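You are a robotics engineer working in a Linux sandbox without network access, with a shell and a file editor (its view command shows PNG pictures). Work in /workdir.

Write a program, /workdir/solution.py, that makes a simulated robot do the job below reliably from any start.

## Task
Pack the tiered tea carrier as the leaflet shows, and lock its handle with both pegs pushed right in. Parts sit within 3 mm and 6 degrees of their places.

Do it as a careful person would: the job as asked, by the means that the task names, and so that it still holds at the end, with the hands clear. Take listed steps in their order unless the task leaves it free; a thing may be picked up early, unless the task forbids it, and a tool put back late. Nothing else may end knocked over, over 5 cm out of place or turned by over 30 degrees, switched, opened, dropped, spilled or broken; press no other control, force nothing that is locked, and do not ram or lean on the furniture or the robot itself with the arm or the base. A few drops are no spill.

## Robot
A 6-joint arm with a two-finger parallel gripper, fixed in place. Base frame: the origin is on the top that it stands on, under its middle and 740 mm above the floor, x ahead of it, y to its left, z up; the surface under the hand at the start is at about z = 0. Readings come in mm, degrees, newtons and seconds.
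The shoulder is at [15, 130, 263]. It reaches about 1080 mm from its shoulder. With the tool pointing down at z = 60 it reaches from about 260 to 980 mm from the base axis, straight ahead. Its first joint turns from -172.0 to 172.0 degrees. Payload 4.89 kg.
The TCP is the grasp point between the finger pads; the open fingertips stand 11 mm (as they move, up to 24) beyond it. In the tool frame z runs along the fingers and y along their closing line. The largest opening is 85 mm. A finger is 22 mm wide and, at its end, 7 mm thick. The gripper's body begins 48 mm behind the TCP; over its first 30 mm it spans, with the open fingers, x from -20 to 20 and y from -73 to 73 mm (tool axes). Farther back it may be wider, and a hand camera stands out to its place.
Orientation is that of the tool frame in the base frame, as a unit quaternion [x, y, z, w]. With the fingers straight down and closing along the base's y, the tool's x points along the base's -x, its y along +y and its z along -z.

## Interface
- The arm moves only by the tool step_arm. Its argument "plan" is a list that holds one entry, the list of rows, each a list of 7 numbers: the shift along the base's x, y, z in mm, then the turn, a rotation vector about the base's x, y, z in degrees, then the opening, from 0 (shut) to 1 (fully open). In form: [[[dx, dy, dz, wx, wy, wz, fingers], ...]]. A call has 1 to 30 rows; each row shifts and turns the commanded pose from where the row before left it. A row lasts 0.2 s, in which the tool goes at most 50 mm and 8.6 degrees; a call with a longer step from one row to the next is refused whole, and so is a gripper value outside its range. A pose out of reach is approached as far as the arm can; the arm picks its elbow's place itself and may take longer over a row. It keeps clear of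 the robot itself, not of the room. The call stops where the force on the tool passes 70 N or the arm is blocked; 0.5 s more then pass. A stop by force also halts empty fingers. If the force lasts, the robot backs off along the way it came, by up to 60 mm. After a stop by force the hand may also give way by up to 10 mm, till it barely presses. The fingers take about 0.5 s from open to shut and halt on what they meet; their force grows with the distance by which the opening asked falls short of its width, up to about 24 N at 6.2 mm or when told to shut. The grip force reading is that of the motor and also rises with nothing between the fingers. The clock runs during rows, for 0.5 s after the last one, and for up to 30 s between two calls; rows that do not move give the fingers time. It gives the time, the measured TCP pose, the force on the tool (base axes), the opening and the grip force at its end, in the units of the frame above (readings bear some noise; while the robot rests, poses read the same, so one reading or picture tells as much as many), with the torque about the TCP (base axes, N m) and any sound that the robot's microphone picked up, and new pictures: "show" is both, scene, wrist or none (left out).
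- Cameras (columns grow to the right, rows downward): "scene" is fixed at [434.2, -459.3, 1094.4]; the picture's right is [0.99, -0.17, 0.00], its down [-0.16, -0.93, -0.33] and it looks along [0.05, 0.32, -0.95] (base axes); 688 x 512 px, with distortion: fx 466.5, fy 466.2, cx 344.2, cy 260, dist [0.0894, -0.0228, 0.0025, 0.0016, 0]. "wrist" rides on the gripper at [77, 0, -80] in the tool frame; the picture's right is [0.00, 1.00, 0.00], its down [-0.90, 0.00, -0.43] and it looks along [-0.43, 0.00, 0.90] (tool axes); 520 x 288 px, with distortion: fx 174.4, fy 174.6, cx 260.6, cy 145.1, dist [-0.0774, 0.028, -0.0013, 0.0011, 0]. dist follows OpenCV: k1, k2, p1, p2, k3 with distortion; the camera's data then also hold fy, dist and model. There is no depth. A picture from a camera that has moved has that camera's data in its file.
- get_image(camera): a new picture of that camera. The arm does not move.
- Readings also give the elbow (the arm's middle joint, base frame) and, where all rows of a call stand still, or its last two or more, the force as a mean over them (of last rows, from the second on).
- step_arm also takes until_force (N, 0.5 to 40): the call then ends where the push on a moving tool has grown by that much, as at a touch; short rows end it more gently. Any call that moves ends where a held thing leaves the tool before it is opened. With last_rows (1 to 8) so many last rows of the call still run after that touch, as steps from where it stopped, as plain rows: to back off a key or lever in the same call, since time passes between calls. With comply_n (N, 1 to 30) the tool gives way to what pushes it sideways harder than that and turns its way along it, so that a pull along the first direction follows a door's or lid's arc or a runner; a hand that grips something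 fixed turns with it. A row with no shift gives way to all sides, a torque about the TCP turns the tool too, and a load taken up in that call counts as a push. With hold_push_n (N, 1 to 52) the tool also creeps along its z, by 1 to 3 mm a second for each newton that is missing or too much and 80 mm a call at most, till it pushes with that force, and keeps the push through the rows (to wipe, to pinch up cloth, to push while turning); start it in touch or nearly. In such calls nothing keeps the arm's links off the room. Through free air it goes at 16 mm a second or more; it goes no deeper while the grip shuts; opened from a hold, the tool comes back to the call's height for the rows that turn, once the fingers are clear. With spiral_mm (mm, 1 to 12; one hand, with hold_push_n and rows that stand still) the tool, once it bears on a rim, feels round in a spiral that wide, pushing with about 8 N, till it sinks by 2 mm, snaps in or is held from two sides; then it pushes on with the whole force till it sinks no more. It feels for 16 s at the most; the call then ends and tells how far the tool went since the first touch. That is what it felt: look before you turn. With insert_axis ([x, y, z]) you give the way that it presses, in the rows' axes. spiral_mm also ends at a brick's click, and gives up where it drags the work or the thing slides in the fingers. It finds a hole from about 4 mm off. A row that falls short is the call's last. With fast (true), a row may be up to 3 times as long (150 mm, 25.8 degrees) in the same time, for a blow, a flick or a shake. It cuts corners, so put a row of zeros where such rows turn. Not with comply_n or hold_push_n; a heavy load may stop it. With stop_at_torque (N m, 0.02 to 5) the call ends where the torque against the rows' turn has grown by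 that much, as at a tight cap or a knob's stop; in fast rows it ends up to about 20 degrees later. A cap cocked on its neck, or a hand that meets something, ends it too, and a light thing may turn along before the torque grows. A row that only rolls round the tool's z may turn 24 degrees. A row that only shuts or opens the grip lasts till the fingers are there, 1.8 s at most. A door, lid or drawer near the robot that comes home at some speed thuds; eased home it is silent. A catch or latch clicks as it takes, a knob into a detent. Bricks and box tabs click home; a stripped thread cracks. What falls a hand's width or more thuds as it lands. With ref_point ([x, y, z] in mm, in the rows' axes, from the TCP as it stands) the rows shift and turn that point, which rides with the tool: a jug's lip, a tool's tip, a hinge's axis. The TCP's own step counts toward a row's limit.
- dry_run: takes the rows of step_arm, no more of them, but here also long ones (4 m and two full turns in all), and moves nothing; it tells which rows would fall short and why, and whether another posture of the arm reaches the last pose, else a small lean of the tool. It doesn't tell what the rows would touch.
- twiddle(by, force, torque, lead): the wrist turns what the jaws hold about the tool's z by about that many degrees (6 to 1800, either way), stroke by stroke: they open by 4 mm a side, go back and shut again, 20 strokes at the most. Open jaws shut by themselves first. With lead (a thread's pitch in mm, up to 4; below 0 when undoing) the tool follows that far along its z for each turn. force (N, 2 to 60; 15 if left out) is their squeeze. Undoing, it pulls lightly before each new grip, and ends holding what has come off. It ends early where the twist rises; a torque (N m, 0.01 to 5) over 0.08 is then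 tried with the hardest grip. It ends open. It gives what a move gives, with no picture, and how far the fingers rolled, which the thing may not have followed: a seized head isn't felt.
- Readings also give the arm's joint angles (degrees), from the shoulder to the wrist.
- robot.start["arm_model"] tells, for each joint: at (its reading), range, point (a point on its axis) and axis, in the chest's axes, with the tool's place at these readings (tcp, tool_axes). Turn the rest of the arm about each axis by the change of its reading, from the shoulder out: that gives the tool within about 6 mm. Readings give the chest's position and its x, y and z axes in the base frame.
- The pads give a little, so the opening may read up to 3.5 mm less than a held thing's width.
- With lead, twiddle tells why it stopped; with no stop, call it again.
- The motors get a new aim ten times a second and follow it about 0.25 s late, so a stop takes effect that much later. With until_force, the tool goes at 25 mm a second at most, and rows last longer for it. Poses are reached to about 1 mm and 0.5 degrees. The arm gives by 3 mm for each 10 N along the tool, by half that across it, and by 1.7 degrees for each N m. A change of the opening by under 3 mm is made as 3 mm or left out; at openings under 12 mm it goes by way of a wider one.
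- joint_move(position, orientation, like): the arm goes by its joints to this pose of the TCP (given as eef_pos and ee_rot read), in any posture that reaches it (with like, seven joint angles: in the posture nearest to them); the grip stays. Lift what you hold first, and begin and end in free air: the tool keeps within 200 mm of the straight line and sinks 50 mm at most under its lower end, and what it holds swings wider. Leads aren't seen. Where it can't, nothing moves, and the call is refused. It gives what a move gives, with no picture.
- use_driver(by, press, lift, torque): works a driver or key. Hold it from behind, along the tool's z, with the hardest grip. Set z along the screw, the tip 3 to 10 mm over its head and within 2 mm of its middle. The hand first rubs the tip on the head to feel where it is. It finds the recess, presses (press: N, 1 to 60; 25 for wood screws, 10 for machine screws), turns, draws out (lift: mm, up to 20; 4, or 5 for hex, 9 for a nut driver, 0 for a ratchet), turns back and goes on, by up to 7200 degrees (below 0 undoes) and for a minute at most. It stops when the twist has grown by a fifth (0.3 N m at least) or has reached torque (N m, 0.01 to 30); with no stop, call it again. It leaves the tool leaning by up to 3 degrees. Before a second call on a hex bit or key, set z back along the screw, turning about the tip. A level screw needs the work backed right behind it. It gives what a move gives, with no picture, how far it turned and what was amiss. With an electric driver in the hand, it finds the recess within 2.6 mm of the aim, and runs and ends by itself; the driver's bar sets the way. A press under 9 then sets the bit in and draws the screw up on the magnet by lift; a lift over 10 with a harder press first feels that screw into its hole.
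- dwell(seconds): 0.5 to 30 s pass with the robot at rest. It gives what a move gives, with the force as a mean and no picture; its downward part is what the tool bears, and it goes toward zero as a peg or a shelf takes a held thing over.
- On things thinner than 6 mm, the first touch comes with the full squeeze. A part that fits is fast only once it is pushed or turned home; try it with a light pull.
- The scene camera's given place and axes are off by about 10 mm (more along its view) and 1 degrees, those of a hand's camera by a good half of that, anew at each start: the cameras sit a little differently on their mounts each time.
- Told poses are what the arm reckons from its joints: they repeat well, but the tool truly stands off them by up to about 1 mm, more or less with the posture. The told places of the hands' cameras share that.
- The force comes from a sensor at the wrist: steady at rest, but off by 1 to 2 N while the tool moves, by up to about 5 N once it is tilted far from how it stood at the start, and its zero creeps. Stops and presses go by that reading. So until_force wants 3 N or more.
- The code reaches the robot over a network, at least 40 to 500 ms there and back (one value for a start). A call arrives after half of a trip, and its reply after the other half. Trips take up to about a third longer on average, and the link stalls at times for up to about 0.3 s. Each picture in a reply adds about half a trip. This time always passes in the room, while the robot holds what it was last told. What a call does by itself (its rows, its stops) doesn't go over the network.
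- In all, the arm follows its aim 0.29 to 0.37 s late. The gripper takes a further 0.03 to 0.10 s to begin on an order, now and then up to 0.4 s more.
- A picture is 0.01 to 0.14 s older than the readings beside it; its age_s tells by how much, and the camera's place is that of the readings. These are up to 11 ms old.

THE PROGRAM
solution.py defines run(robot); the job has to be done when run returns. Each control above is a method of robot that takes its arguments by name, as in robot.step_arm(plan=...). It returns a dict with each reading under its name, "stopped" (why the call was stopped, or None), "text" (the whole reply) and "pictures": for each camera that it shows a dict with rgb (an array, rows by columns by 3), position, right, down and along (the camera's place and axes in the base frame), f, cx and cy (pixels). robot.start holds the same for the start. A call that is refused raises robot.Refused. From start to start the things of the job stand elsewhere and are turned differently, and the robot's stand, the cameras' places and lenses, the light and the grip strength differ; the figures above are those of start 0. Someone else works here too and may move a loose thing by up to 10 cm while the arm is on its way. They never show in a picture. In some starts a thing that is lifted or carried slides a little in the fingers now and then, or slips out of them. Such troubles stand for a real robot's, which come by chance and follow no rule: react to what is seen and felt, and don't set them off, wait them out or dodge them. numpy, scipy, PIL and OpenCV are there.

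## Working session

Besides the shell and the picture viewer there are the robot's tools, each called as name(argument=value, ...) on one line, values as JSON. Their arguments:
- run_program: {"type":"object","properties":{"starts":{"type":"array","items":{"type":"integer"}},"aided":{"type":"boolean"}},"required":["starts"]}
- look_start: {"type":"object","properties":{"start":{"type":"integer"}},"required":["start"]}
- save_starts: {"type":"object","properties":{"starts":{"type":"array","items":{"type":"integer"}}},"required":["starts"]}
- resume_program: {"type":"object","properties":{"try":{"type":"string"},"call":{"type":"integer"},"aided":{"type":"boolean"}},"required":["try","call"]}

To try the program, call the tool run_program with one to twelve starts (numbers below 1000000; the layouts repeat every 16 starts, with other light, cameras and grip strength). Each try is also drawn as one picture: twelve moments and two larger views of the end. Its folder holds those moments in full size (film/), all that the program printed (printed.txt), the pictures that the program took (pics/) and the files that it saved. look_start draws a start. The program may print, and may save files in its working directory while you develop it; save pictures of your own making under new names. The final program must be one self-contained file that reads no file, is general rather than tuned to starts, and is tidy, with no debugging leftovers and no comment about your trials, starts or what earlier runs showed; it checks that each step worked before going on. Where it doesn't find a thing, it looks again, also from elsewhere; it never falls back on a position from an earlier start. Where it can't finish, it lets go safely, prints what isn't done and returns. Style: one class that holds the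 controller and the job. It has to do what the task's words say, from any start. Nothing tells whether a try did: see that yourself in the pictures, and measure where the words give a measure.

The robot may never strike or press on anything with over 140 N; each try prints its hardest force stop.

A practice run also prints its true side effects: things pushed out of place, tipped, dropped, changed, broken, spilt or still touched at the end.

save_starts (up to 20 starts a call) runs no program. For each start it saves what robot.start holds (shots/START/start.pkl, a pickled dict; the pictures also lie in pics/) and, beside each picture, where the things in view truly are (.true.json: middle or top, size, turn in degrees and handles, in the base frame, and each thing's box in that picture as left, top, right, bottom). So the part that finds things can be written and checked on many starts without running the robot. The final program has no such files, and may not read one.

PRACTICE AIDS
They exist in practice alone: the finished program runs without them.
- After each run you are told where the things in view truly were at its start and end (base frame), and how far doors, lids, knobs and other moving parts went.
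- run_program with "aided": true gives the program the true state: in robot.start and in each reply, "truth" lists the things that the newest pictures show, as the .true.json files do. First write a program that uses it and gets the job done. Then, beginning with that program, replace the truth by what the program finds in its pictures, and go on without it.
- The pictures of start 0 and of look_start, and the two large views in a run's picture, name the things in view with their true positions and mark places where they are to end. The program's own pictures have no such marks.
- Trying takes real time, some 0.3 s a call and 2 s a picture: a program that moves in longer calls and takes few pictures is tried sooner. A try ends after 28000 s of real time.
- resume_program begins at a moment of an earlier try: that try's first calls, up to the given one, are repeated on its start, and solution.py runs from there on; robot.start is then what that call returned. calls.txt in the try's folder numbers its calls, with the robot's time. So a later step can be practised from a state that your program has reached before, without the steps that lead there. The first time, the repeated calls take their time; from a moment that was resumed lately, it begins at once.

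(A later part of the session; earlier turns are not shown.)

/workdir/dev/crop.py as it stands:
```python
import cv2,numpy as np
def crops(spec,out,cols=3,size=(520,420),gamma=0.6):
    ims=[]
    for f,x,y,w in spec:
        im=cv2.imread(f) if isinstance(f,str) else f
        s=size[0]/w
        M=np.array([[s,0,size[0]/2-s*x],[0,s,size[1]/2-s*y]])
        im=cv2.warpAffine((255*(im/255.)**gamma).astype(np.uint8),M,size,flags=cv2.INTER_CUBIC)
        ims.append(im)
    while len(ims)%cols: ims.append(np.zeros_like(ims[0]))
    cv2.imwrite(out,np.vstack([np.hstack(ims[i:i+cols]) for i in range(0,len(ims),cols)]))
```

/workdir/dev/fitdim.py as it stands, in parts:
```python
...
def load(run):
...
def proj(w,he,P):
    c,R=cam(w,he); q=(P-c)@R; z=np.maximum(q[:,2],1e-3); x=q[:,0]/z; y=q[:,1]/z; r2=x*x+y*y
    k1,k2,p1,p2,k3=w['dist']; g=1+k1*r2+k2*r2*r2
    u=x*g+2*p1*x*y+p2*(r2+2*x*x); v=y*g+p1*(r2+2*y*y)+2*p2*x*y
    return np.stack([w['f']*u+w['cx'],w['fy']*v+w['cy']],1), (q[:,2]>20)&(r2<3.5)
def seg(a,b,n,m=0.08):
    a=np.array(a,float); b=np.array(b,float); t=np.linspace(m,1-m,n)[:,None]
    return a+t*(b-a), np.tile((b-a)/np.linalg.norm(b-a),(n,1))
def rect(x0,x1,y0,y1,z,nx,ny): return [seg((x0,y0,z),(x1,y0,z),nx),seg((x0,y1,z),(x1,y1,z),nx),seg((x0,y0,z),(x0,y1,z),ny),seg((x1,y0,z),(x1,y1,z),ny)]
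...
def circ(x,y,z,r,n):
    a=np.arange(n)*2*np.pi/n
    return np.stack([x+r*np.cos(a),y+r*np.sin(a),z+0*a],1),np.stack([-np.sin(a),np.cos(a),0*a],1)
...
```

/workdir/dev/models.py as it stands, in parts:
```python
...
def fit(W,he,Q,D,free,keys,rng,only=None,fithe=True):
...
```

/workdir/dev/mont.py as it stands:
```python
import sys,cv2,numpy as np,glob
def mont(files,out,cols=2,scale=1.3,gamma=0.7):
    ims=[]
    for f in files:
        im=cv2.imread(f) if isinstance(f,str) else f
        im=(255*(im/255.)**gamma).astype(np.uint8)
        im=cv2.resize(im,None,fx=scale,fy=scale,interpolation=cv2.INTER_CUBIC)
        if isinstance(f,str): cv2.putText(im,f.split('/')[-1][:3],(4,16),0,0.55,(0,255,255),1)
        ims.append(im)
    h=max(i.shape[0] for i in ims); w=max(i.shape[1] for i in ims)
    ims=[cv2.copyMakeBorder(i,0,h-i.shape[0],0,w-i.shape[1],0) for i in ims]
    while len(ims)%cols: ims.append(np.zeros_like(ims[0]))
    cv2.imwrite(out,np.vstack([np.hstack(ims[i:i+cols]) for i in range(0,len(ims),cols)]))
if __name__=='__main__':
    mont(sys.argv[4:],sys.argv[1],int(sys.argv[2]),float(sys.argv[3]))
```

```bash
cd /workdir/dev; cat > t4.py <<'EOF'
from models import *
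from crop import crops
S=pickle.load(open('/workdir/runs/005_start13/shots.pkl','rb'))
sp=[]
for s in S[:5]:
    w=dict(s['pictures']['scene']); w['R']=np.stack([w['right'],w['down'],w['along']],1)
    Rt=Rot.from_quat(s['ee_rot']).as_matrix(); p=np.array(s['eef_pos'])
    im=cv2.resize((255*(w['rgb'][...,::-1]/255.)**.5).astype(np.uint8),None,fx=2,fy=2,interpolation=cv2.INTER_CUBIC)
    pr=lambda P:((proj(w,np.zeros(6),p+np.array(P,float)@Rt.T)[0]+.5)*2-.5)
    ax=0 if abs(Rt[:,0]@w['right'])>0.6 else 1
    for z in range(0,-241,-20):
        for x in range(-120,121,20):
            P=[0,0,z]; P[ax]=x
            u=pr([P])[0]; cv2.circle(im,tuple(u.round().astype(int).tolist()),2,(0,0,255) if x==0 or z%100==0 else (255,255,0),-1)
    u=pr([[77,0,-80]])[0]; cv2.circle(im,tuple(u.round().astype(int).tolist()),4,(0,255,0),-1)
    u=pr([[0,0,-90]])[0]; sp.append((im,u[0],u[1],680))
crops([sp[i] for i in (0,1,2,3)],'/workdir/v/a.png',cols=2,size=(700,620),gamma=1)
from mont import mont
mont([s['pictures']['wrist']['rgb'][...,::-1] for s in S[5:12:2]+S[12:16]],'/workdir/v/b.png',cols=3,scale=1,gamma=0.6)
EOF
python3 t4.py
```

```text
(no output)
```

View /workdir/v/a.png

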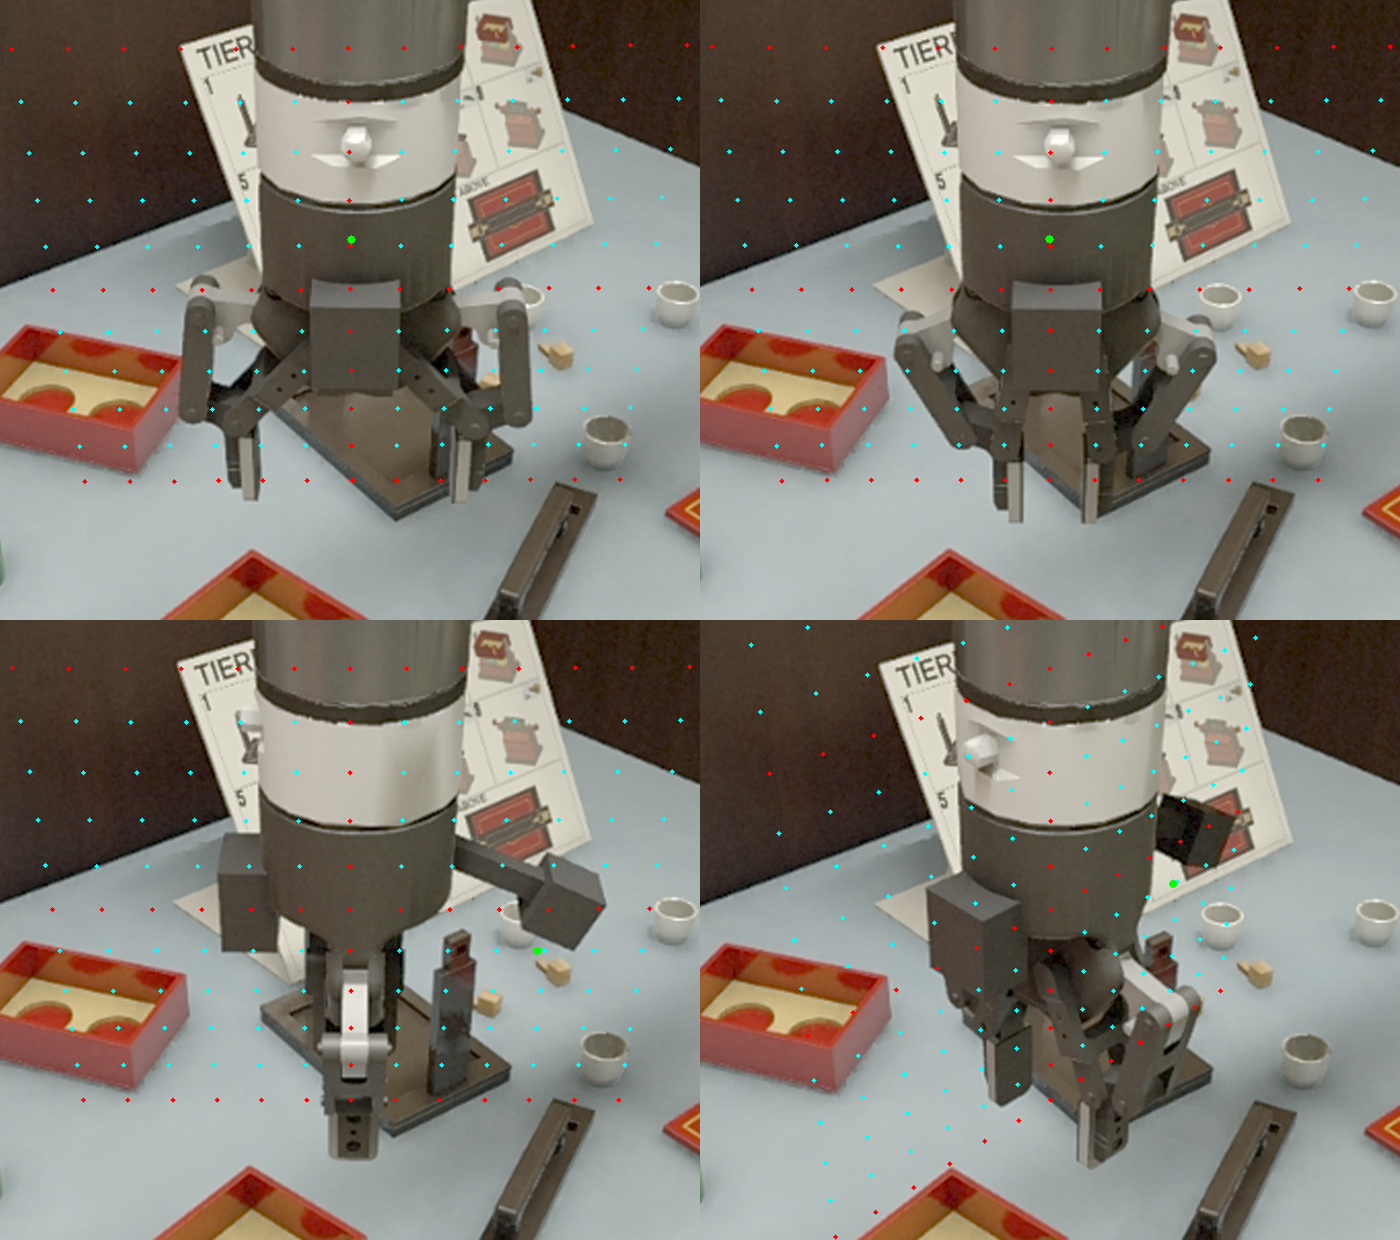

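View /workdir/v/b.png

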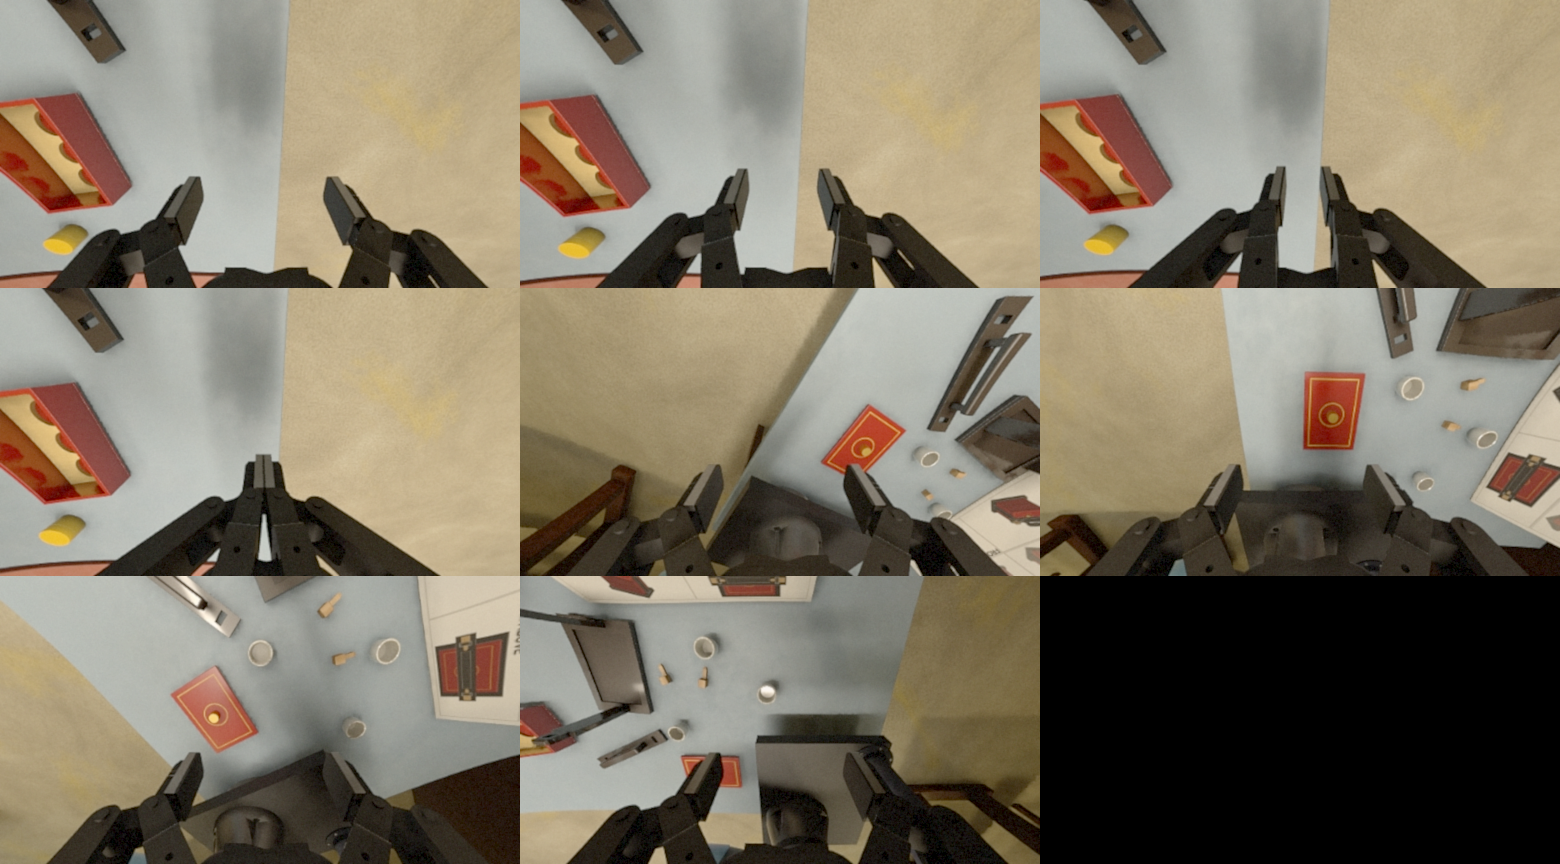

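```bash
cd /workdir/dev; cat > t5.py <<'EOF'
from models import *
def back(w,uv,z):
    K=np.array([[w['f'],0,w['cx']],[0,w['fy'],w['cy']],[0,0,1]])
    n=cv2.undistortPoints(np.array(uv,float).reshape(-1,1,2),K,np.array(w['dist'])).reshape(-1,2)
    d=np.c_[n,np.ones(len(n))]@np.stack([w['right'],w['down'],w['along']])
    return (w['position']+d*((z-w['position'][2])/d[:,2])[:,None]).round()
L=lambda s:pickle.load(open(f'/workdir/shots/{s}/start.pkl','rb'))['pictures']['scene']
print(back(L(0),[(183,179),(191,321),(53,343),(71,318)],100))
print(back(L(4),[(216,345),(97,373),(108,355)],100))
print(back(L(9),[(160,86),(38,85),(157,229),(35,202)],100))
print(back(L(12),[(172,363),(30,371),(50,345)],100))
S=pickle.load(open('/workdir/runs/005_start13/shots.pkl','rb'))
w=S[15]['pictures']['wrist']
for z in (100,70): print(back(w,[(238,167),(366,167),(238,160),(360,160)],z))
from crop import crops
sp=[]
for s,x,y,wd in [(23,150,130,300),(7,150,370,300),(13,600,170,220)]:
    w=dict(L(s)); w['R']=np.stack([w['right'],w['down'],w['along']],1)
    im=cv2.resize((255*(w['rgb'][...,::-1]/255.)**.5).astype(np.uint8),None,fx=2,fy=2,interpolation=cv2.INTER_CUBIC)
    E=rect(-140,170,-150,150,100,20,20)+rect(-140,170,-150,150,70,20,20)+[circ(60,0,0,90,30),seg((-100,-110,100),(-100,-110,1000),30,0)]
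    for u in (proj(w,np.zeros(6),np.vstack([e[0] for e in E]))[0]*2): cv2.circle(im,tuple(u.round().astype(int).tolist()),2,(255,255,0),-1)
    sp.append((im,x*2,y*2,wd*2))
crops(sp,'/workdir/v/a.png',cols=3,size=(500,480),gamma=1)
EOF
python3 t5.py
```

```text
[[ 149.  144.  100.]
 [ 146. -202.  100.]
 [-132. -198.  100.]
 [ -98. -151.  100.]]
[[ 163. -212.  100.]
 [-105. -199.  100.]
 [ -77. -166.  100.]]
[[ 154.  129.  100.]
 [-114.  122.  100.]
 [ 182. -215.  100.]
 [ -78. -160.  100.]]
[[ 135. -214.  100.]
 [-138. -217.  100.]
 [-107. -166.  100.]]
[[ 143. -217.  100.]
 [-104. -217.  100.]
 [ 142. -232.  100.]
 [ -88. -232.  100.]]
[[ 148. -198.   70.]
 [-126. -197.   70.]
 [ 147. -215.   70.]
 [-108. -215.   70.]]
```

View /workdir/v/a.png

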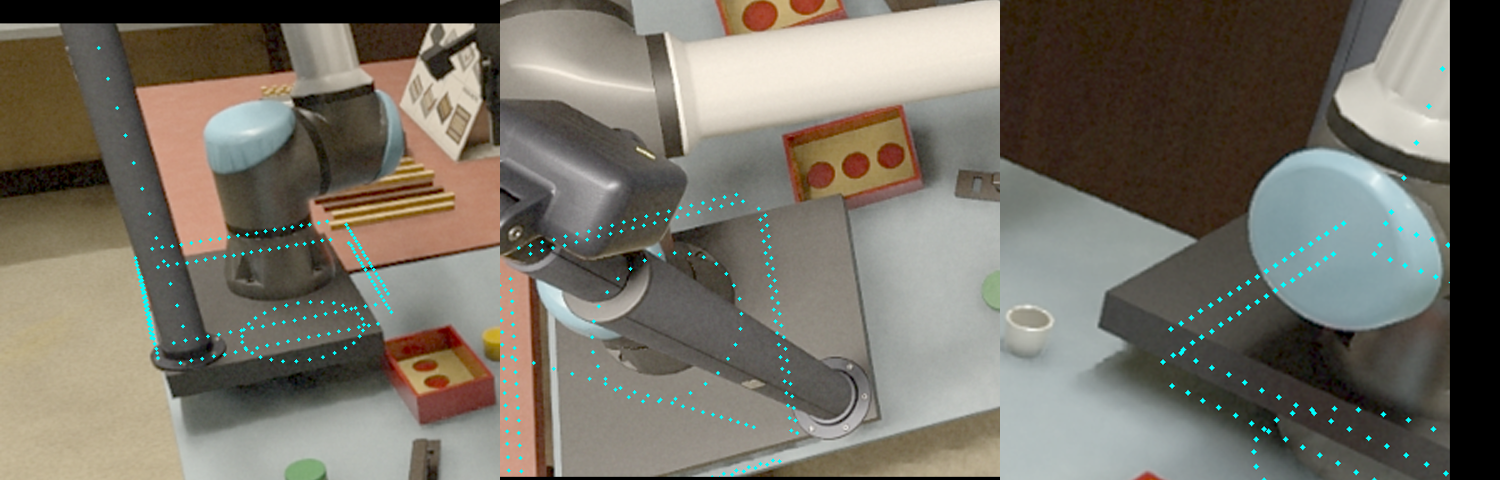

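```bash
cd /workdir; cat > dev/kin.py <<'EOF'
import numpy as np
from scipy.spatial.transform import Rotation

SHOULDER = np.array([60.0, 0.0, 263.0])
UPPER_ARM, FOREARM, SIDE_STEP, WRIST, HAND = 425.0, 392.0, 134.0, 100.0, 242.0
DOWN = np.diag([1.0, -1.0, -1.0, 1.0])


def pose(x=0.0, y=0.0, z=0.0, yaw=0.0, pitch=0.0, roll=0.0):
    T = np.eye(4)
    T[:3, :3] = Rotation.from_euler("ZYX", [yaw, pitch, roll], degrees=True).as_matrix()
    T[:3, 3] = x, y, z
    return T


def hand_pose(x, y, z, yaw, lean=0.0):
    return pose(x, y, z, yaw, lean) @ DOWN


def wrap(a, period=360.0):
    return (a + period / 2) % period - period / 2


def cylindrical(T):
    x, y, z = T[:3, 3]
    angles = Rotation.from_matrix((T @ DOWN)[:3, :3]).as_euler("ZYX", degrees=True)
    return np.array([np.degrees(np.arctan2(y, x - SHOULDER[0])), np.hypot(x - SHOULDER[0], y), z, *angles])


def from_cylindrical(c):
    c = np.atleast_2d(c)
    T = np.tile(np.eye(4), (len(c), 1, 1))
    T[:, :3, :3] = Rotation.from_euler("ZYX", c[:, 3:], degrees=True).as_matrix()
    T[:, :3, 3] = np.c_[SHOULDER[0] + c[:, 1] * np.cos(np.radians(c[:, 0])), c[:, 1] * np.sin(np.radians(c[:, 0])), c[:, 2]]
    return T @ DOWN


def solve_arm(T):
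    x, z = T[:, :3, 0], T[:, :3, 2]
    w = T[:, :3, 3] - HAND * z - SHOULDER
    span = np.hypot(w[:, 0], w[:, 1])
    q1 = np.arctan2(w[:, 1], w[:, 0]) - np.arcsin(np.minimum(SIDE_STEP / span, 1))
    out = np.c_[np.cos(q1), np.sin(q1), 0 * q1]
    side = np.c_[-np.sin(q1), np.cos(q1), 0 * q1]
    q5 = np.arccos(np.clip((z * side).sum(1), -1, 1))
    link = np.cross(z, side) / np.maximum(np.sin(q5), 1e-6)[:, None]
    w1 = w - WRIST * link
    reach, rise = (w1 * out).sum(1), w1[:, 2]
    q3 = np.arccos(np.clip((reach ** 2 + rise ** 2 - UPPER_ARM ** 2 - FOREARM ** 2) / (2 * UPPER_ARM * FOREARM), -1, 1))
    q2 = np.arctan2(reach, rise) - np.arctan2(FOREARM * np.sin(q3), UPPER_ARM + FOREARM * np.cos(q3))
    q4 = q2 + q3 + np.arctan2(link[:, 2], (link * out).sum(1))
    q6 = np.arctan2((np.cross(x, link) * z).sum(1), -(link * x).sum(1))
    return np.degrees(np.c_[q1, q2, q3, q4, q5, q6])
EOF
cd dev; python3 -c "
from kin import *
import pickle
S=pickle.load(open('../runs/003_start0/shots.pkl','rb'))
for s in S[::7]:
    T=np.eye(4); T[:3,:3]=Rotation.from_quat(s['ee_rot']).as_matrix(); T[:3,3]=s['eef_pos']
    print(solve_arm(T[None]).round(1),s['joint angles'],cylindrical(T).round())
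"
cat > ex4.py <<'EOF'

import pickle
def run(robot):
    last=robot.start; shots=[dict(last)]
    T=np.eye(4); T[:3,:3]=Rotation.from_quat(last['ee_rot']).as_matrix(); T[:3,3]=last['eef_pos']
    sc=last['pictures']['scene']; c=sc['position']-sc['along']*sc['position'][2]/sc['along'][2]
    az=np.degrees(np.arctan2(c[1],c[0]-60)); print('centre',c.round(),az)
    cur=cylindrical(T); cur[3]=cur[0]+wrap(cur[3]-cur[0]-180+10)+180-10
    for i,(da,r,z,rel,lean) in enumerate([(-35,480,380,180,-10),(0,500,380,180,-10),(35,460,380,180,-10),(45,400,340,90,-10),(5,400,340,45,-10),(-40,400,340,20,-10)]):
        g=np.array([az+da,r,z,az+da+rel,lean,0])
        keys=[cur,g] if i else [cur,np.r_[cur[:2],380,cur[3:]],g]
        rows=[]
        for a,b in zip(keys,keys[1:]):
            d=np.abs(b-a); n=int(max(np.hypot(np.hypot(np.radians(d[0])*max(a[1],b[1]),d[1]),d[2])/45,np.linalg.norm(d[3:])/8))+1
            for P in from_cylindrical(np.linspace(a,b,n+1)[1:]):
                rows.append([*map(float,P[:3,3]-T[:3,3]),*map(float,Rotation.from_matrix(P[:3,:3]@T[:3,:3].T).as_rotvec(degrees=True)),1.0]); T=P
        rows.append([0,0,0,0,0,0,1.0])
        while rows:
            last=robot.step_arm(plan=[rows[:30]],**({'show':'both' if i in(0,3) else 'wrist'} if len(rows)<=30 else {})); rows=rows[30:]
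        print(T[:3,3].round(1),last['eef_pos'],last['joint angles'],last['stopped'],last.get('fell short'))
        shots.append(dict(last)); cur=g
    pickle.dump(shots,open('shots.pkl','wb'))
EOF
cat kin.py ex4.py > ../solution.py
```

```text
[[  8.1   4.5 138.8 143.1  89.9   8.6]] [8.1, 4.5, 0.0, 138.8, 143.1, 89.9, 8.6] [ 28. 391. 130. 180.  -0.  -0.]
[[ 29.7  16.2 158.9 190.8  84.2 -19.5]] [29.8, 16.2, 0.0, 159.0, 191.0, 84.3, -19.4] [  56.  351.   76. -130.   17.   -0.]
[[-55.4 -11.2 155.5 144.7  89.9  -8.3]] [-55.4, -11.3, 0.0, 155.6, 144.6, 89.8, -8.3] [-27. 281. 120. 133.   0.  -0.]
[[-45.6  31.5 147.8 204.   86.8  -6.4]] [-45.6, 31.5, 0.0, 147.8, 204.0, 86.8, -6.4] [-26. 444.  55. 141.  25.  -0.]
[[-29.2  -2.1 129.1 126.9  90.  -75. ]] [-29.2, -2.1, 0.0, 129.1, 127.0, 90.0, -75.1] [ -11.  420.  210. -134.    0.    0.]
[[-22.9   7.9 112.7 106.9  84.5  20.3]] [-22.9, 7.8, 0.0, 112.7, 106.9, 84.5, 20.2] [ -3. 463. 227. 136. -15.  -0.]
```

run_program(starts=[16,17,18,19,20,21,22,23], aided=true)

```text
start 16: the program ran to its end; ended at 17 s after 6 calls; force stops 0; side effects: none; picture: runs/006_start16/film.png
truly, at the start (base frame, mm): carrier frame middle [523.0, -25.0, 84.0], turned 46.0 degrees; caddy tier middle [413.0, 185.0, 26.0], turned -90.0 degrees; green tea caddy middle [337.0, -29.0, 17.0], turned -76.0 degrees; yellow tea caddy middle [260.0, 300.0, 17.0], turned 5.0 degrees; cup tier middle [218.0, 104.0, 26.0], turned -40.0 degrees; tasting cup middle [729.0, -484.0, 17.0], turned 174.0 degrees; tasting cup middle [691.0, -370.0, 17.0], turned -94.0 degrees; tasting cup middle [798.0, -224.0, 17.0], turned 94.0 degrees; carrier lid middle [719.0, -125.0, 16.0], turned 136.0 degrees; carrier handle middle [317.0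, -134.0, 26.0], turned 133.0 degrees; locking peg middle [458.0, -195.0, 10.0], turned 52.0 degrees; locking peg middle [533.0, -195.0, 10.0], turned -171.0 degrees
truly, at the end (base frame, mm): carrier frame middle [523.0, -25.0, 84.0], turned 46.0 degrees; caddy tier middle [413.0, 185.0, 26.0], turned -90.0 degrees; green tea caddy middle [337.0, -29.0, 17.0], turned -76.0 degrees; yellow tea caddy middle [260.0, 300.0, 17.0], turned 5.0 degrees; cup tier middle [218.0, 104.0, 26.0], turned -40.0 degrees; tasting cup middle [729.0, -484.0, 17.0], turned 174.0 degrees; tasting cup middle [691.0, -370.0, 17.0], turned -94.0 degrees; tasting cup middle [798.0, -224.0, 17.0], turned 94.0 degrees; carrier lid middle [719.0, -125.0, 16.0], turned 136.0 degrees; carrier handle middle [317.0, -134.0, 26.0], turned 133.0 degrees; locking peg middle [458.0, -195.0, 10.0], turned 52.0 degrees; locking peg middle [533.0, -195.0, 10.0], turned -171.0 degrees
centre [ 480. -144.    0.] -18.88143969930516
[ 342.9 -387.7  380. ] [343.0, -388.2, 380.2] [-68.7, 2.5, 0.0, 95.1, 87.8, 92.6, -14.7] None None
[ 533.1 -161.8  380. ] [533.3, -161.7, 380.4] [-33.1, 5.1, 0.0, 92.4, 87.9, 92.6, -14.0] None None
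[501.9 127.7 380. ] [502.0, 127.6, 380.3] [0.5, -0.3, 0.0, 98.0, 87.8, 92.6, -15.2] None None
[419.2 176.1 340. ] [419.3, 175.4, 340.7] [0.6, -13.8, 0.0, 116.8, 98.5, 81.1, 64.2] None None
[448.3 -96.  340. ] [448.6, -95.9, 340.6] [-39.5, -18.4, 0.0, 122.2, 107.3, 80.7, 109.8] None None
[ 266.7 -342.4  340. ] [266.9, -343.0, 340.3] [-82.9, -19.7, 0.0, 124.0, 111.4, 83.1, 136.6] None None

start 17: the program ran to its end; ended at 15 s after 6 calls; force stops 0; side effects: none; picture: runs/006_start17/film.png
truly, at the start (base frame, mm): carrier frame middle [527.0, 391.0, 84.0], turned 30.0 degrees; caddy tier middle [240.0, 387.0, 26.0], turned 86.0 degrees; green tea caddy middle [-42.0, 260.0, 17.0], turned 18.0 degrees; yellow tea caddy middle [30.0, 341.0, 17.0], turned -4.0 degrees; cup tier middle [157.0, 185.0, 26.0], turned -25.0 degrees; tasting cup middle [773.0, 336.0, 17.0], turned -111.0 degrees; tasting cup middle [925.0, 361.0, 17.0], turned -128.0 degrees; tasting cup middle [825.0, 417.0, 17.0], turned 147.0 degrees; carrier lid middle [689.0, 97.0, 16.0], turned -67.0 degrees; carrier handle middle [420.0, 154.0, 26.0], turned -149.0 degrees; locking peg middle [704.0, 324.0, 10.0], turned -111.0 degrees; locking peg middle [710.0, 247.0, 10.0], turned -104.0 degrees
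truly, at the end (base frame, mm): carrier frame middle [527.0, 391.0, 84.0], turned 30.0 degrees; caddy tier middle [240.0, 387.0, 26.0], turned 86.0 degrees; green tea caddy middle [-42.0, 260.0, 17.0], turned 18.0 degrees; yellow tea caddy middle [30.0, 341.0, 17.0], turned -4.0 degrees; cup tier middle [157.0, 185.0, 26.0], turned -25.0 degrees; tasting cup middle [773.0, 336.0, 17.0], turned -111.0 degrees; tasting cup middle [925.0, 361.0, 17.0], turned -128.0 degrees; tasting cup middle [825.0, 417.0, 17.0], turned 147.0 degrees; carrier lid middle [689.0, 97.0, 16.0], turned -67.0 degrees; carrier handle middle [420.0, 154.0, 26.0], turned -149.0 degrees; locking peg middle [704.0, 324.0, 10.0], turned -111.0 degrees; locking peg middle [710.0, 247.0, 10.0], turned -104.0 degrees
centre [544. 354.   0.] 36.16904820746477
[539.9   9.8 380. ] [539.4, 10.1, 379.8] [-13.7, 2.3, 0.0, 95.4, 88.1, 92.6, -14.5] None None
[463.6 295.1 380. ] [463.8, 294.9, 379.7] [21.9, 5.1, 0.0, 92.4, 87.9, 92.5, -14.2] None None
[208.5 435.4 380. ] [208.7, 435.3, 379.7] [55.8, -0.4, 0.0, 98.3, 88.4, 92.9, -15.3] None None
[121.4 395.3 340. ] [121.8, 394.9, 340.9] [55.5, -14.0, 0.0, 117.0, 98.6, 80.7, 63.8] None None
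[361.1 263.3 340. ] [361.3, 263.0, 340.3] [15.4, -18.4, 0.0, 122.1, 107.1, 80.5, 109.5] None None
[459.1 -26.7 340. ] [459.1, -26.9, 340.2] [-27.9, -19.8, 0.0, 124.1, 111.6, 83.2, 136.7] None None

start 18: the program ran to its end; ended at 19 s after 6 calls; force stops 0; side effects: none; picture: runs/006_start18/film.png
truly, at the start (base frame, mm): carrier frame middle [526.0, -50.0, 84.0], turned 37.0 degrees; caddy tier middle [454.0, 126.0, 26.0], turned -149.0 degrees; green tea caddy middle [168.0, 248.0, 17.0], turned 143.0 degrees; yellow tea caddy middle [416.0, 263.0, 17.0], turned -148.0 degrees; cup tier middle [234.0, -16.0, 26.0], turned -41.0 degrees; tasting cup middle [624.0, -353.0, 17.0], turned 40.0 degrees; tasting cup middle [749.0, -435.0, 17.0], turned 125.0 degrees; tasting cup middle [804.0, -327.0, 17.0], turned 40.0 degrees; carrier lid middle [755.0, -155.0, 16.0], turned -118.0 degrees; carrier handle middle [460.0, -197.0, 26.0], turned -50.0 degrees; locking peg middle [583.0, -157.0, 10.0], turned 28.0 degrees; locking peg middle [644.0, -276.0, 10.0], turned -114.0 degrees
truly, at the end (base frame, mm): carrier frame middle [526.0, -50.0, 84.0], turned 37.0 degrees; caddy tier middle [454.0, 126.0, 26.0], turned -149.0 degrees; green tea caddy middle [168.0, 248.0, 17.0], turned 143.0 degrees; yellow tea caddy middle [416.0, 263.0, 17.0], turned -148.0 degrees; cup tier middle [234.0, -16.0, 26.0], turned -41.0 degrees; tasting cup middle [624.0, -353.0, 17.0], turned 40.0 degrees; tasting cup middle [749.0, -435.0, 17.0], turned 125.0 degrees; tasting cup middle [804.0, -327.0, 17.0], turned 40.0 degrees; carrier lid middle [755.0, -155.0, 16.0], turned -118.0 degrees; carrier handle middle [460.0, -197.0, 26.0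], turned -50.0 degrees; locking peg middle [583.0, -157.0, 10.0], turned 28.0 degrees; locking peg middle [644.0, -276.0, 10.0], turned -114.0 degrees
centre [ 490. -208.    0.] -25.833566493936686
[ 293.9 -419.1  380. ] [294.0, -419.1, 379.5] [-75.7, 2.4, 0.0, 95.3, 88.0, 92.5, -14.7] None None
[ 510.  -217.9  380. ] [510.3, -217.5, 379.7] [-40.1, 5.0, 0.0, 92.5, 88.0, 92.5, -14.1] None None
[514.1  73.3 380. ] [514.1, 73.7, 379.9] [-6.3, -0.4, 0.0, 98.2, 88.1, 92.7, -15.2] None None
[437.8 131.3 340. ] [437.7, 131.4, 339.7] [-6.2, -13.8, 0.0, 117.0, 98.8, 81.1, 64.1] None None
[ 433.8 -142.3  340. ] [433.6, -142.4, 339.7] [-46.6, -18.5, 0.0, 122.4, 107.5, 80.6, 109.6] None None
[ 223.8 -364.9  340. ] [223.1, -364.9, 340.0] [-90.2, -20.0, 0.0, 124.3, 111.6, 82.8, 136.1] None None

start 19: the program ran to its end; ended at 16 s after 6 calls; force stops 0; side effects: none; picture: runs/006_start19/film.png
truly, at the start (base frame, mm): carrier frame middle [483.0, 305.0, 84.0], turned 133.0 degrees; caddy tier middle [251.0, 415.0, 26.0], turned -170.0 degrees; green tea caddy middle [-31.0, 213.0, 17.0], turned -30.0 degrees; yellow tea caddy middle [6.0, 314.0, 17.0], turned -121.0 degrees; cup tier middle [237.0, 195.0, 26.0], turned -30.0 degrees; tasting cup middle [677.0, 467.0, 17.0], turned 163.0 degrees; tasting cup middle [893.0, 194.0, 17.0], turned -128.0 degrees; tasting cup middle [686.0, 56.0, 17.0], turned 2.0 degrees; carrier lid middle [902.0, 412.0, 16.0], turned 141.0 degrees; carrier handle middle [524.0, 101.0, 26.0], turned -5.0 degrees; locking peg middle [718.0, 378.0, 10.0], turned -27.0 degrees; locking peg middle [813.0, 231.0, 10.0], turned 99.0 degrees
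truly, at the end (base frame, mm): carrier frame middle [483.0, 305.0, 84.0], turned 133.0 degrees; caddy tier middle [251.0, 415.0, 26.0], turned -170.0 degrees; green tea caddy middle [-31.0, 213.0, 17.0], turned -30.0 degrees; yellow tea caddy middle [6.0, 314.0, 17.0], turned -121.0 degrees; cup tier middle [237.0, 195.0, 26.0], turned -30.0 degrees; tasting cup middle [677.0, 467.0, 17.0], turned 163.0 degrees; tasting cup middle [893.0, 194.0, 17.0], turned -128.0 degrees; tasting cup middle [686.0, 56.0, 17.0], turned 2.0 degrees; carrier lid middle [902.0, 412.0, 16.0], turned 141.0 degrees; carrier handle middle [524.0, 101.0, 26.0], turned -5.0 degrees; locking peg middle [718.0, 378.0, 10.0], turned -27.0 degrees; locking peg middle [813.0, 231.0, 10.0], turned 99.0 degrees
centre [577. 270.   0.] 27.556561590712896
[536.  -62.2 380. ] [536.1, -62.1, 379.9] [-22.2, 2.4, 0.0, 95.4, 88.1, 92.7, -14.6] None None
[503.3 231.3 380. ] [502.9, 231.2, 379.6] [13.2, 5.0, 0.0, 92.5, 87.9, 92.5, -14.3] None None
[272.  408.2 380. ] [272.0, 407.9, 379.8] [47.2, -0.5, 0.0, 98.3, 88.2, 92.9, -15.1] None None
[179.9 381.6 340. ] [180.1, 382.1, 340.3] [47.2, -13.6, 0.0, 116.8, 98.5, 81.0, 64.2] None None
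[397.1 215.3 340. ] [397.3, 215.2, 340.1] [6.8, -18.4, 0.0, 122.2, 107.1, 80.5, 109.3] None None
[450.6 -86.2 340. ] [450.2, -86.3, 340.0] [-36.5, -19.9, 0.0, 124.2, 111.6, 83.1, 136.4] None None

start 20: the program ran to its end; ended at 17 s after 6 calls; force stops 0; side effects: none; picture: runs/006_start20/film.png
truly, at the start (base frame, mm): carrier frame middle [543.0, 62.0, 84.0], turned 145.0 degrees; caddy tier middle [351.0, 172.0, 26.0], turned -109.0 degrees; green tea caddy middle [231.0, 262.0, 17.0], turned -46.0 degrees; yellow tea caddy middle [196.0, 378.0, 17.0], turned -78.0 degrees; cup tier middle [248.0, -25.0, 26.0], turned -29.0 degrees; tasting cup middle [639.0, -411.0, 17.0], turned -139.0 degrees; tasting cup middle [766.0, -393.0, 17.0], turned -90.0 degrees; tasting cup middle [824.0, -341.0, 17.0], turned 43.0 degrees; carrier lid middle [685.0, -106.0, 16.0], turned 85.0 degrees; carrier handle middle [389.0, -279.0, 26.0], turned 127.0 degrees; locking peg middle [554.0, -251.0, 10.0], turned 178.0 degrees; locking peg middle [617.0, -335.0, 10.0], turned -8.0 degrees
truly, at the end (base frame, mm): carrier frame middle [543.0, 62.0, 84.0], turned 145.0 degrees; caddy tier middle [351.0, 172.0, 26.0], turned -109.0 degrees; green tea caddy middle [231.0, 262.0, 17.0], turned -46.0 degrees; yellow tea caddy middle [196.0, 378.0, 17.0], turned -78.0 degrees; cup tier middle [248.0, -25.0, 26.0], turned -29.0 degrees; tasting cup middle [639.0, -411.0, 17.0], turned -139.0 degrees; tasting cup middle [766.0, -393.0, 17.0], turned -90.0 degrees; tasting cup middle [824.0, -341.0, 17.0], turned 43.0 degrees; carrier lid middle [685.0, -106.0, 16.0], turned 85.0 degrees; carrier handle middle [389.0, -279.0, 26.0], turned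 127.0 degrees; locking peg middle [554.0, -251.0, 10.0], turned 178.0 degrees; locking peg middle [617.0, -335.0, 10.0], turned -8.0 degrees
centre [606.  41.   0.] 4.283031201890026
[ 472.7 -245.2  380. ] [472.2, -245.2, 380.5] [-45.5, 2.4, 0.0, 95.2, 87.8, 92.7, -14.7] None None
[558.6  37.3 380. ] [558.6, 37.0, 380.4] [-10.0, 5.1, 0.0, 92.3, 87.7, 92.5, -14.1] None None
[416.1 291.2 380. ] [416.4, 291.1, 379.9] [23.8, -0.5, 0.0, 98.3, 88.3, 92.7, -15.2] None None
[320.9 303.2 340. ] [321.2, 303.3, 340.3] [23.9, -13.9, 0.0, 117.0, 98.9, 81.1, 64.2] None None
[454.8  64.5 340. ] [455.0, 64.9, 340.1] [-16.4, -18.3, 0.0, 122.2, 107.1, 80.6, 109.5] None None
[ 384.8 -233.5  340. ] [384.6, -233.3, 340.2] [-59.9, -20.0, 0.0, 124.3, 111.7, 82.9, 136.1] None None

start 21: the program ran to its end; ended at 17 s after 6 calls; force stops 0; side effects: none; picture: runs/006_start21/film.png
truly, at the start (base frame, mm): carrier frame middle [587.0, -134.0, 84.0], turned 56.0 degrees; caddy tier middle [526.0, 83.0, 26.0], turned -37.0 degrees; green tea caddy middle [398.0, 180.0, 17.0], turned 97.0 degrees; yellow tea caddy middle [317.0, 111.0, 17.0], turned -75.0 degrees; cup tier middle [318.0, -71.0, 26.0], turned -45.0 degrees; tasting cup middle [794.0, -316.0, 17.0], turned -103.0 degrees; tasting cup middle [826.0, -513.0, 17.0], turned -115.0 degrees; tasting cup middle [941.0, -426.0, 17.0], turned -158.0 degrees; carrier lid middle [623.0, -417.0, 16.0], turned 148.0 degrees; carrier handle middle [353.0, -367.0, 26.0], turned 145.0 degrees; locking peg middle [516.0, -289.0, 10.0], turned 34.0 degrees; locking peg middle [672.0, -300.0, 10.0], turned 138.0 degrees
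truly, at the end (base frame, mm): carrier frame middle [587.0, -134.0, 84.0], turned 56.0 degrees; caddy tier middle [526.0, 83.0, 26.0], turned -37.0 degrees; green tea caddy middle [398.0, 180.0, 17.0], turned 97.0 degrees; yellow tea caddy middle [317.0, 111.0, 17.0], turned -75.0 degrees; cup tier middle [318.0, -71.0, 26.0], turned -45.0 degrees; tasting cup middle [794.0, -316.0, 17.0], turned -103.0 degrees; tasting cup middle [826.0, -513.0, 17.0], turned -115.0 degrees; tasting cup middle [941.0, -426.0, 17.0], turned -158.0 degrees; carrier lid middle [623.0, -417.0, 16.0], turned 148.0 degrees; carrier handle middle [353.0, -367.0, 26.0], turned 145.0 degrees; locking peg middle [516.0, -289.0, 10.0], turned 34.0 degrees; locking peg middle [672.0, -300.0, 10.0], turned 138.0 degrees
centre [ 570. -241.    0.] -25.274072154611844
[ 298.  -416.8  380. ] [298.4, -416.4, 380.1] [-75.1, 2.3, 0.0, 95.4, 88.1, 92.5, -14.8] None None
[ 512.1 -213.5  380. ] [512.3, -212.7, 379.8] [-39.5, 5.2, 0.0, 92.3, 87.7, 92.4, -14.0] None None
[513.4  77.7 380. ] [513.4, 78.3, 379.8] [-5.6, -0.4, 0.0, 98.2, 88.2, 92.8, -15.3] None None
[436.5 135.  340. ] [436.6, 135.0, 340.8] [-5.9, -13.9, 0.0, 117.0, 98.6, 80.7, 63.9] None None
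[ 435.2 -138.6  340. ] [435.1, -138.9, 340.4] [-46.0, -18.4, 0.0, 122.1, 107.1, 80.6, 109.5] None None
[ 227.3 -363.3  340. ] [227.1, -363.5, 340.4] [-89.4, -19.8, 0.0, 124.1, 111.5, 83.0, 136.3] None None

start 22: the program ran to its end; ended at 18 s after 6 calls; force stops 0; side effects: none; picture: runs/006_start22/film.png
truly, at the start (base frame, mm): carrier frame middle [473.0, 367.0, 84.0], turned 83.0 degrees; caddy tier middle [244.0, 446.0, 26.0], turned -174.0 degrees; green tea caddy middle [124.0, 200.0, 17.0], turned 142.0 degrees; yellow tea caddy middle [67.0, 375.0, 17.0], turned -99.0 degrees; cup tier middle [279.0, 215.0, 26.0], turned -14.0 degrees; tasting cup middle [894.0, 280.0, 17.0], turned 61.0 degrees; tasting cup middle [949.0, 419.0, 17.0], turned 121.0 degrees; tasting cup middle [704.0, 191.0, 17.0], turned -18.0 degrees; carrier lid middle [736.0, 363.0, 16.0], turned -156.0 degrees; carrier handle middle [568.0, 154.0, 26.0], turned 137.0 degrees; locking peg middle [596.0, 396.0, 10.0], turned -76.0 degrees; locking peg middle [786.0, 241.0, 10.0], turned -86.0 degrees
truly, at the end (base frame, mm): carrier frame middle [473.0, 367.0, 84.0], turned 83.0 degrees; caddy tier middle [244.0, 446.0, 26.0], turned -174.0 degrees; green tea caddy middle [124.0, 200.0, 17.0], turned 142.0 degrees; yellow tea caddy middle [67.0, 375.0, 17.0], turned -99.0 degrees; cup tier middle [279.0, 215.0, 26.0], turned -14.0 degrees; tasting cup middle [894.0, 280.0, 17.0], turned 61.0 degrees; tasting cup middle [949.0, 419.0, 17.0], turned 121.0 degrees; tasting cup middle [704.0, 191.0, 17.0], turned -18.0 degrees; carrier lid middle [736.0, 363.0, 16.0], turned -156.0 degrees; carrier handle middle [568.0, 154.0, 26.0], turned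 137.0 degrees; locking peg middle [596.0, 396.0, 10.0], turned -76.0 degrees; locking peg middle [786.0, 241.0, 10.0], turned -86.0 degrees
centre [552. 337.   0.] 34.380352278401375
[540.   -5.2 380. ] [539.5, -5.3, 380.0] [-15.4, 2.3, 0.0, 95.4, 88.0, 92.7, -14.8] None None
[472.7 282.3 380. ] [472.2, 282.4, 379.8] [20.0, 5.1, 0.0, 92.4, 87.8, 92.3, -14.2] None None
[222.  430.5 380. ] [221.3, 430.5, 379.8] [53.9, -0.6, 0.0, 98.4, 88.3, 92.6, -15.2] None None
[133.7 393.1 340. ] [133.1, 393.3, 340.2] [53.9, -14.0, 0.0, 117.2, 99.0, 80.8, 64.0] None None
[369.2 253.8 340. ] [369.2, 253.9, 340.5] [13.8, -18.2, 0.0, 122.0, 106.9, 80.8, 109.5] None None
[458.1 -39.2 340. ] [457.5, -39.0, 340.5] [-29.7, -19.9, 0.0, 124.1, 111.4, 83.2, 136.5] None None

start 23: the program ran to its end; ended at 17 s after 6 calls; force stops 0; side effects: none; picture: runs/006_start23/film.png
truly, at the start (base frame, mm): carrier frame middle [454.0, -368.0, 84.0], turned -161.0 degrees; caddy tier middle [466.0, -166.0, 26.0], turned -82.0 degrees; green tea caddy middle [2.0, -381.0, 17.0], turned 154.0 degrees; yellow tea caddy middle [326.0, -173.0, 17.0], turned 177.0 degrees; cup tier middle [212.0, -228.0, 26.0], turned -87.0 degrees; tasting cup middle [296.0, -954.0, 17.0], turned 171.0 degrees; tasting cup middle [105.0, -877.0, 17.0], turned -33.0 degrees; tasting cup middle [12.0, -676.0, 17.0], turned 92.0 degrees; carrier lid middle [318.0, -625.0, 16.0], turned -7.0 degrees; carrier handle middle [118.0, -459.0, 26.0], turned -111.0 degrees; locking peg middle [244.0, -510.0, 10.0], turned 120.0 degrees; locking peg middle [285.0, -738.0, 10.0], turned 83.0 degrees
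truly, at the end (base frame, mm): carrier frame middle [454.0, -368.0, 84.0], turned -161.0 degrees; caddy tier middle [466.0, -166.0, 26.0], turned -82.0 degrees; green tea caddy middle [2.0, -381.0, 17.0], turned 154.0 degrees; yellow tea caddy middle [326.0, -173.0, 17.0], turned 177.0 degrees; cup tier middle [212.0, -228.0, 26.0], turned -87.0 degrees; tasting cup middle [296.0, -954.0, 17.0], turned 171.0 degrees; tasting cup middle [105.0, -877.0, 17.0], turned -33.0 degrees; tasting cup middle [12.0, -676.0, 17.0], turned 92.0 degrees; carrier lid middle [318.0, -625.0, 16.0], turned -7.0 degrees; carrier handle middle [118.0, -459.0, 26.0], turned -111.0 degrees; locking peg middle [244.0, -510.0, 10.0], turned 120.0 degrees; locking peg middle [285.0, -738.0, 10.0], turned 83.0 degrees
centre [ 309. -459.    0.] -61.54914797604705
[   5.3 -476.9  380. ] [5.3, -476.7, 380.3] [-111.5, 2.4, 0.0, 95.2, 87.8, 92.5, -14.6] None None
[ 298.2 -439.6  380. ] [298.4, -439.3, 380.2] [-75.8, 5.0, 0.0, 92.5, 87.9, 92.5, -14.0] None None
[ 471.5 -205.6  380. ] [471.2, -205.0, 379.7] [-42.1, -0.5, 0.0, 98.3, 88.1, 92.6, -15.3] None None
[ 443.4 -113.9  340. ] [444.0, -113.7, 340.4] [-41.9, -13.8, 0.0, 117.0, 98.7, 81.0, 64.4] None None
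[ 280.5 -333.7  340. ] [280.7, -333.6, 340.1] [-82.2, -18.4, 0.0, 122.2, 107.2, 80.6, 109.5] None None
[ -20.1 -391.9  340. ] [115.7, -395.8, 340.1] [-107.0, -19.4, 0.0, 123.4, 109.7, 81.6, 124.5] None None
```

```bash
cd /workdir
python3 -c "
import pickle
S=pickle.load(open('runs/006_start23/shots.pkl','rb')); print(S[-1]['text']); print([k for k in S[-1]])
import sys; sys.path.insert(0,'dev')
from mont import mont
S=pickle.load(open('runs/006_start19/shots.pkl','rb'))
mont([s['pictures']['wrist']['rgb'][...,::-1] for s in S[1:]],'v/a.png',cols=3,scale=1,gamma=0.8)
"; sed -i 's/^        print(T.*$/        if np.linalg.norm(T[:3,3]-last["eef_pos"])>3: print(last["text"][:300])/; s/; print(.centre.*//' dev/ex4.py; cat dev/kin.py dev/ex4.py > solution.py
```

```text
time_s: 16.9
eef_pos: [115.7, -395.8, 340.1]
ee_rot: [0.899, -0.43, 0.079, 0.038]
wrist_force: [0.0, 0.3, -0.3]
torque: [-0.04, 0.01, -0.01]
opening: 85.1
grasp_force: 0.1
joint angles: [-107.0, -19.4, 0.0, 123.4, 109.7, 81.6, 124.5]
elbow: [108.1, 133.0, 664.1]
out of reach, approached as far as the arm can: row 6 (row 6: the arm would meet the robot's body; short by 32.0 mm and 7.0 degrees)
joints allow a turn about the tool's z of: [50.0, -300.0]
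chest position: [-0.1, -0.0, 263.1]
chest axes: [[1.0, 0.0, 0.0], [0.0, 1.0, 0.0], [0.0, 0.0, 1.0]]
['stopped', 'text', 'time_s', 'eef_pos', 'ee_rot', 'wrist_force', 'torque', 'opening', 'grasp_force', 'joint angles', 'elbow', 'out of reach, approached as far as the arm can', "joints allow a turn about the tool's z of", 'chest position', 'chest axes', 'truth', 'pictures']
```

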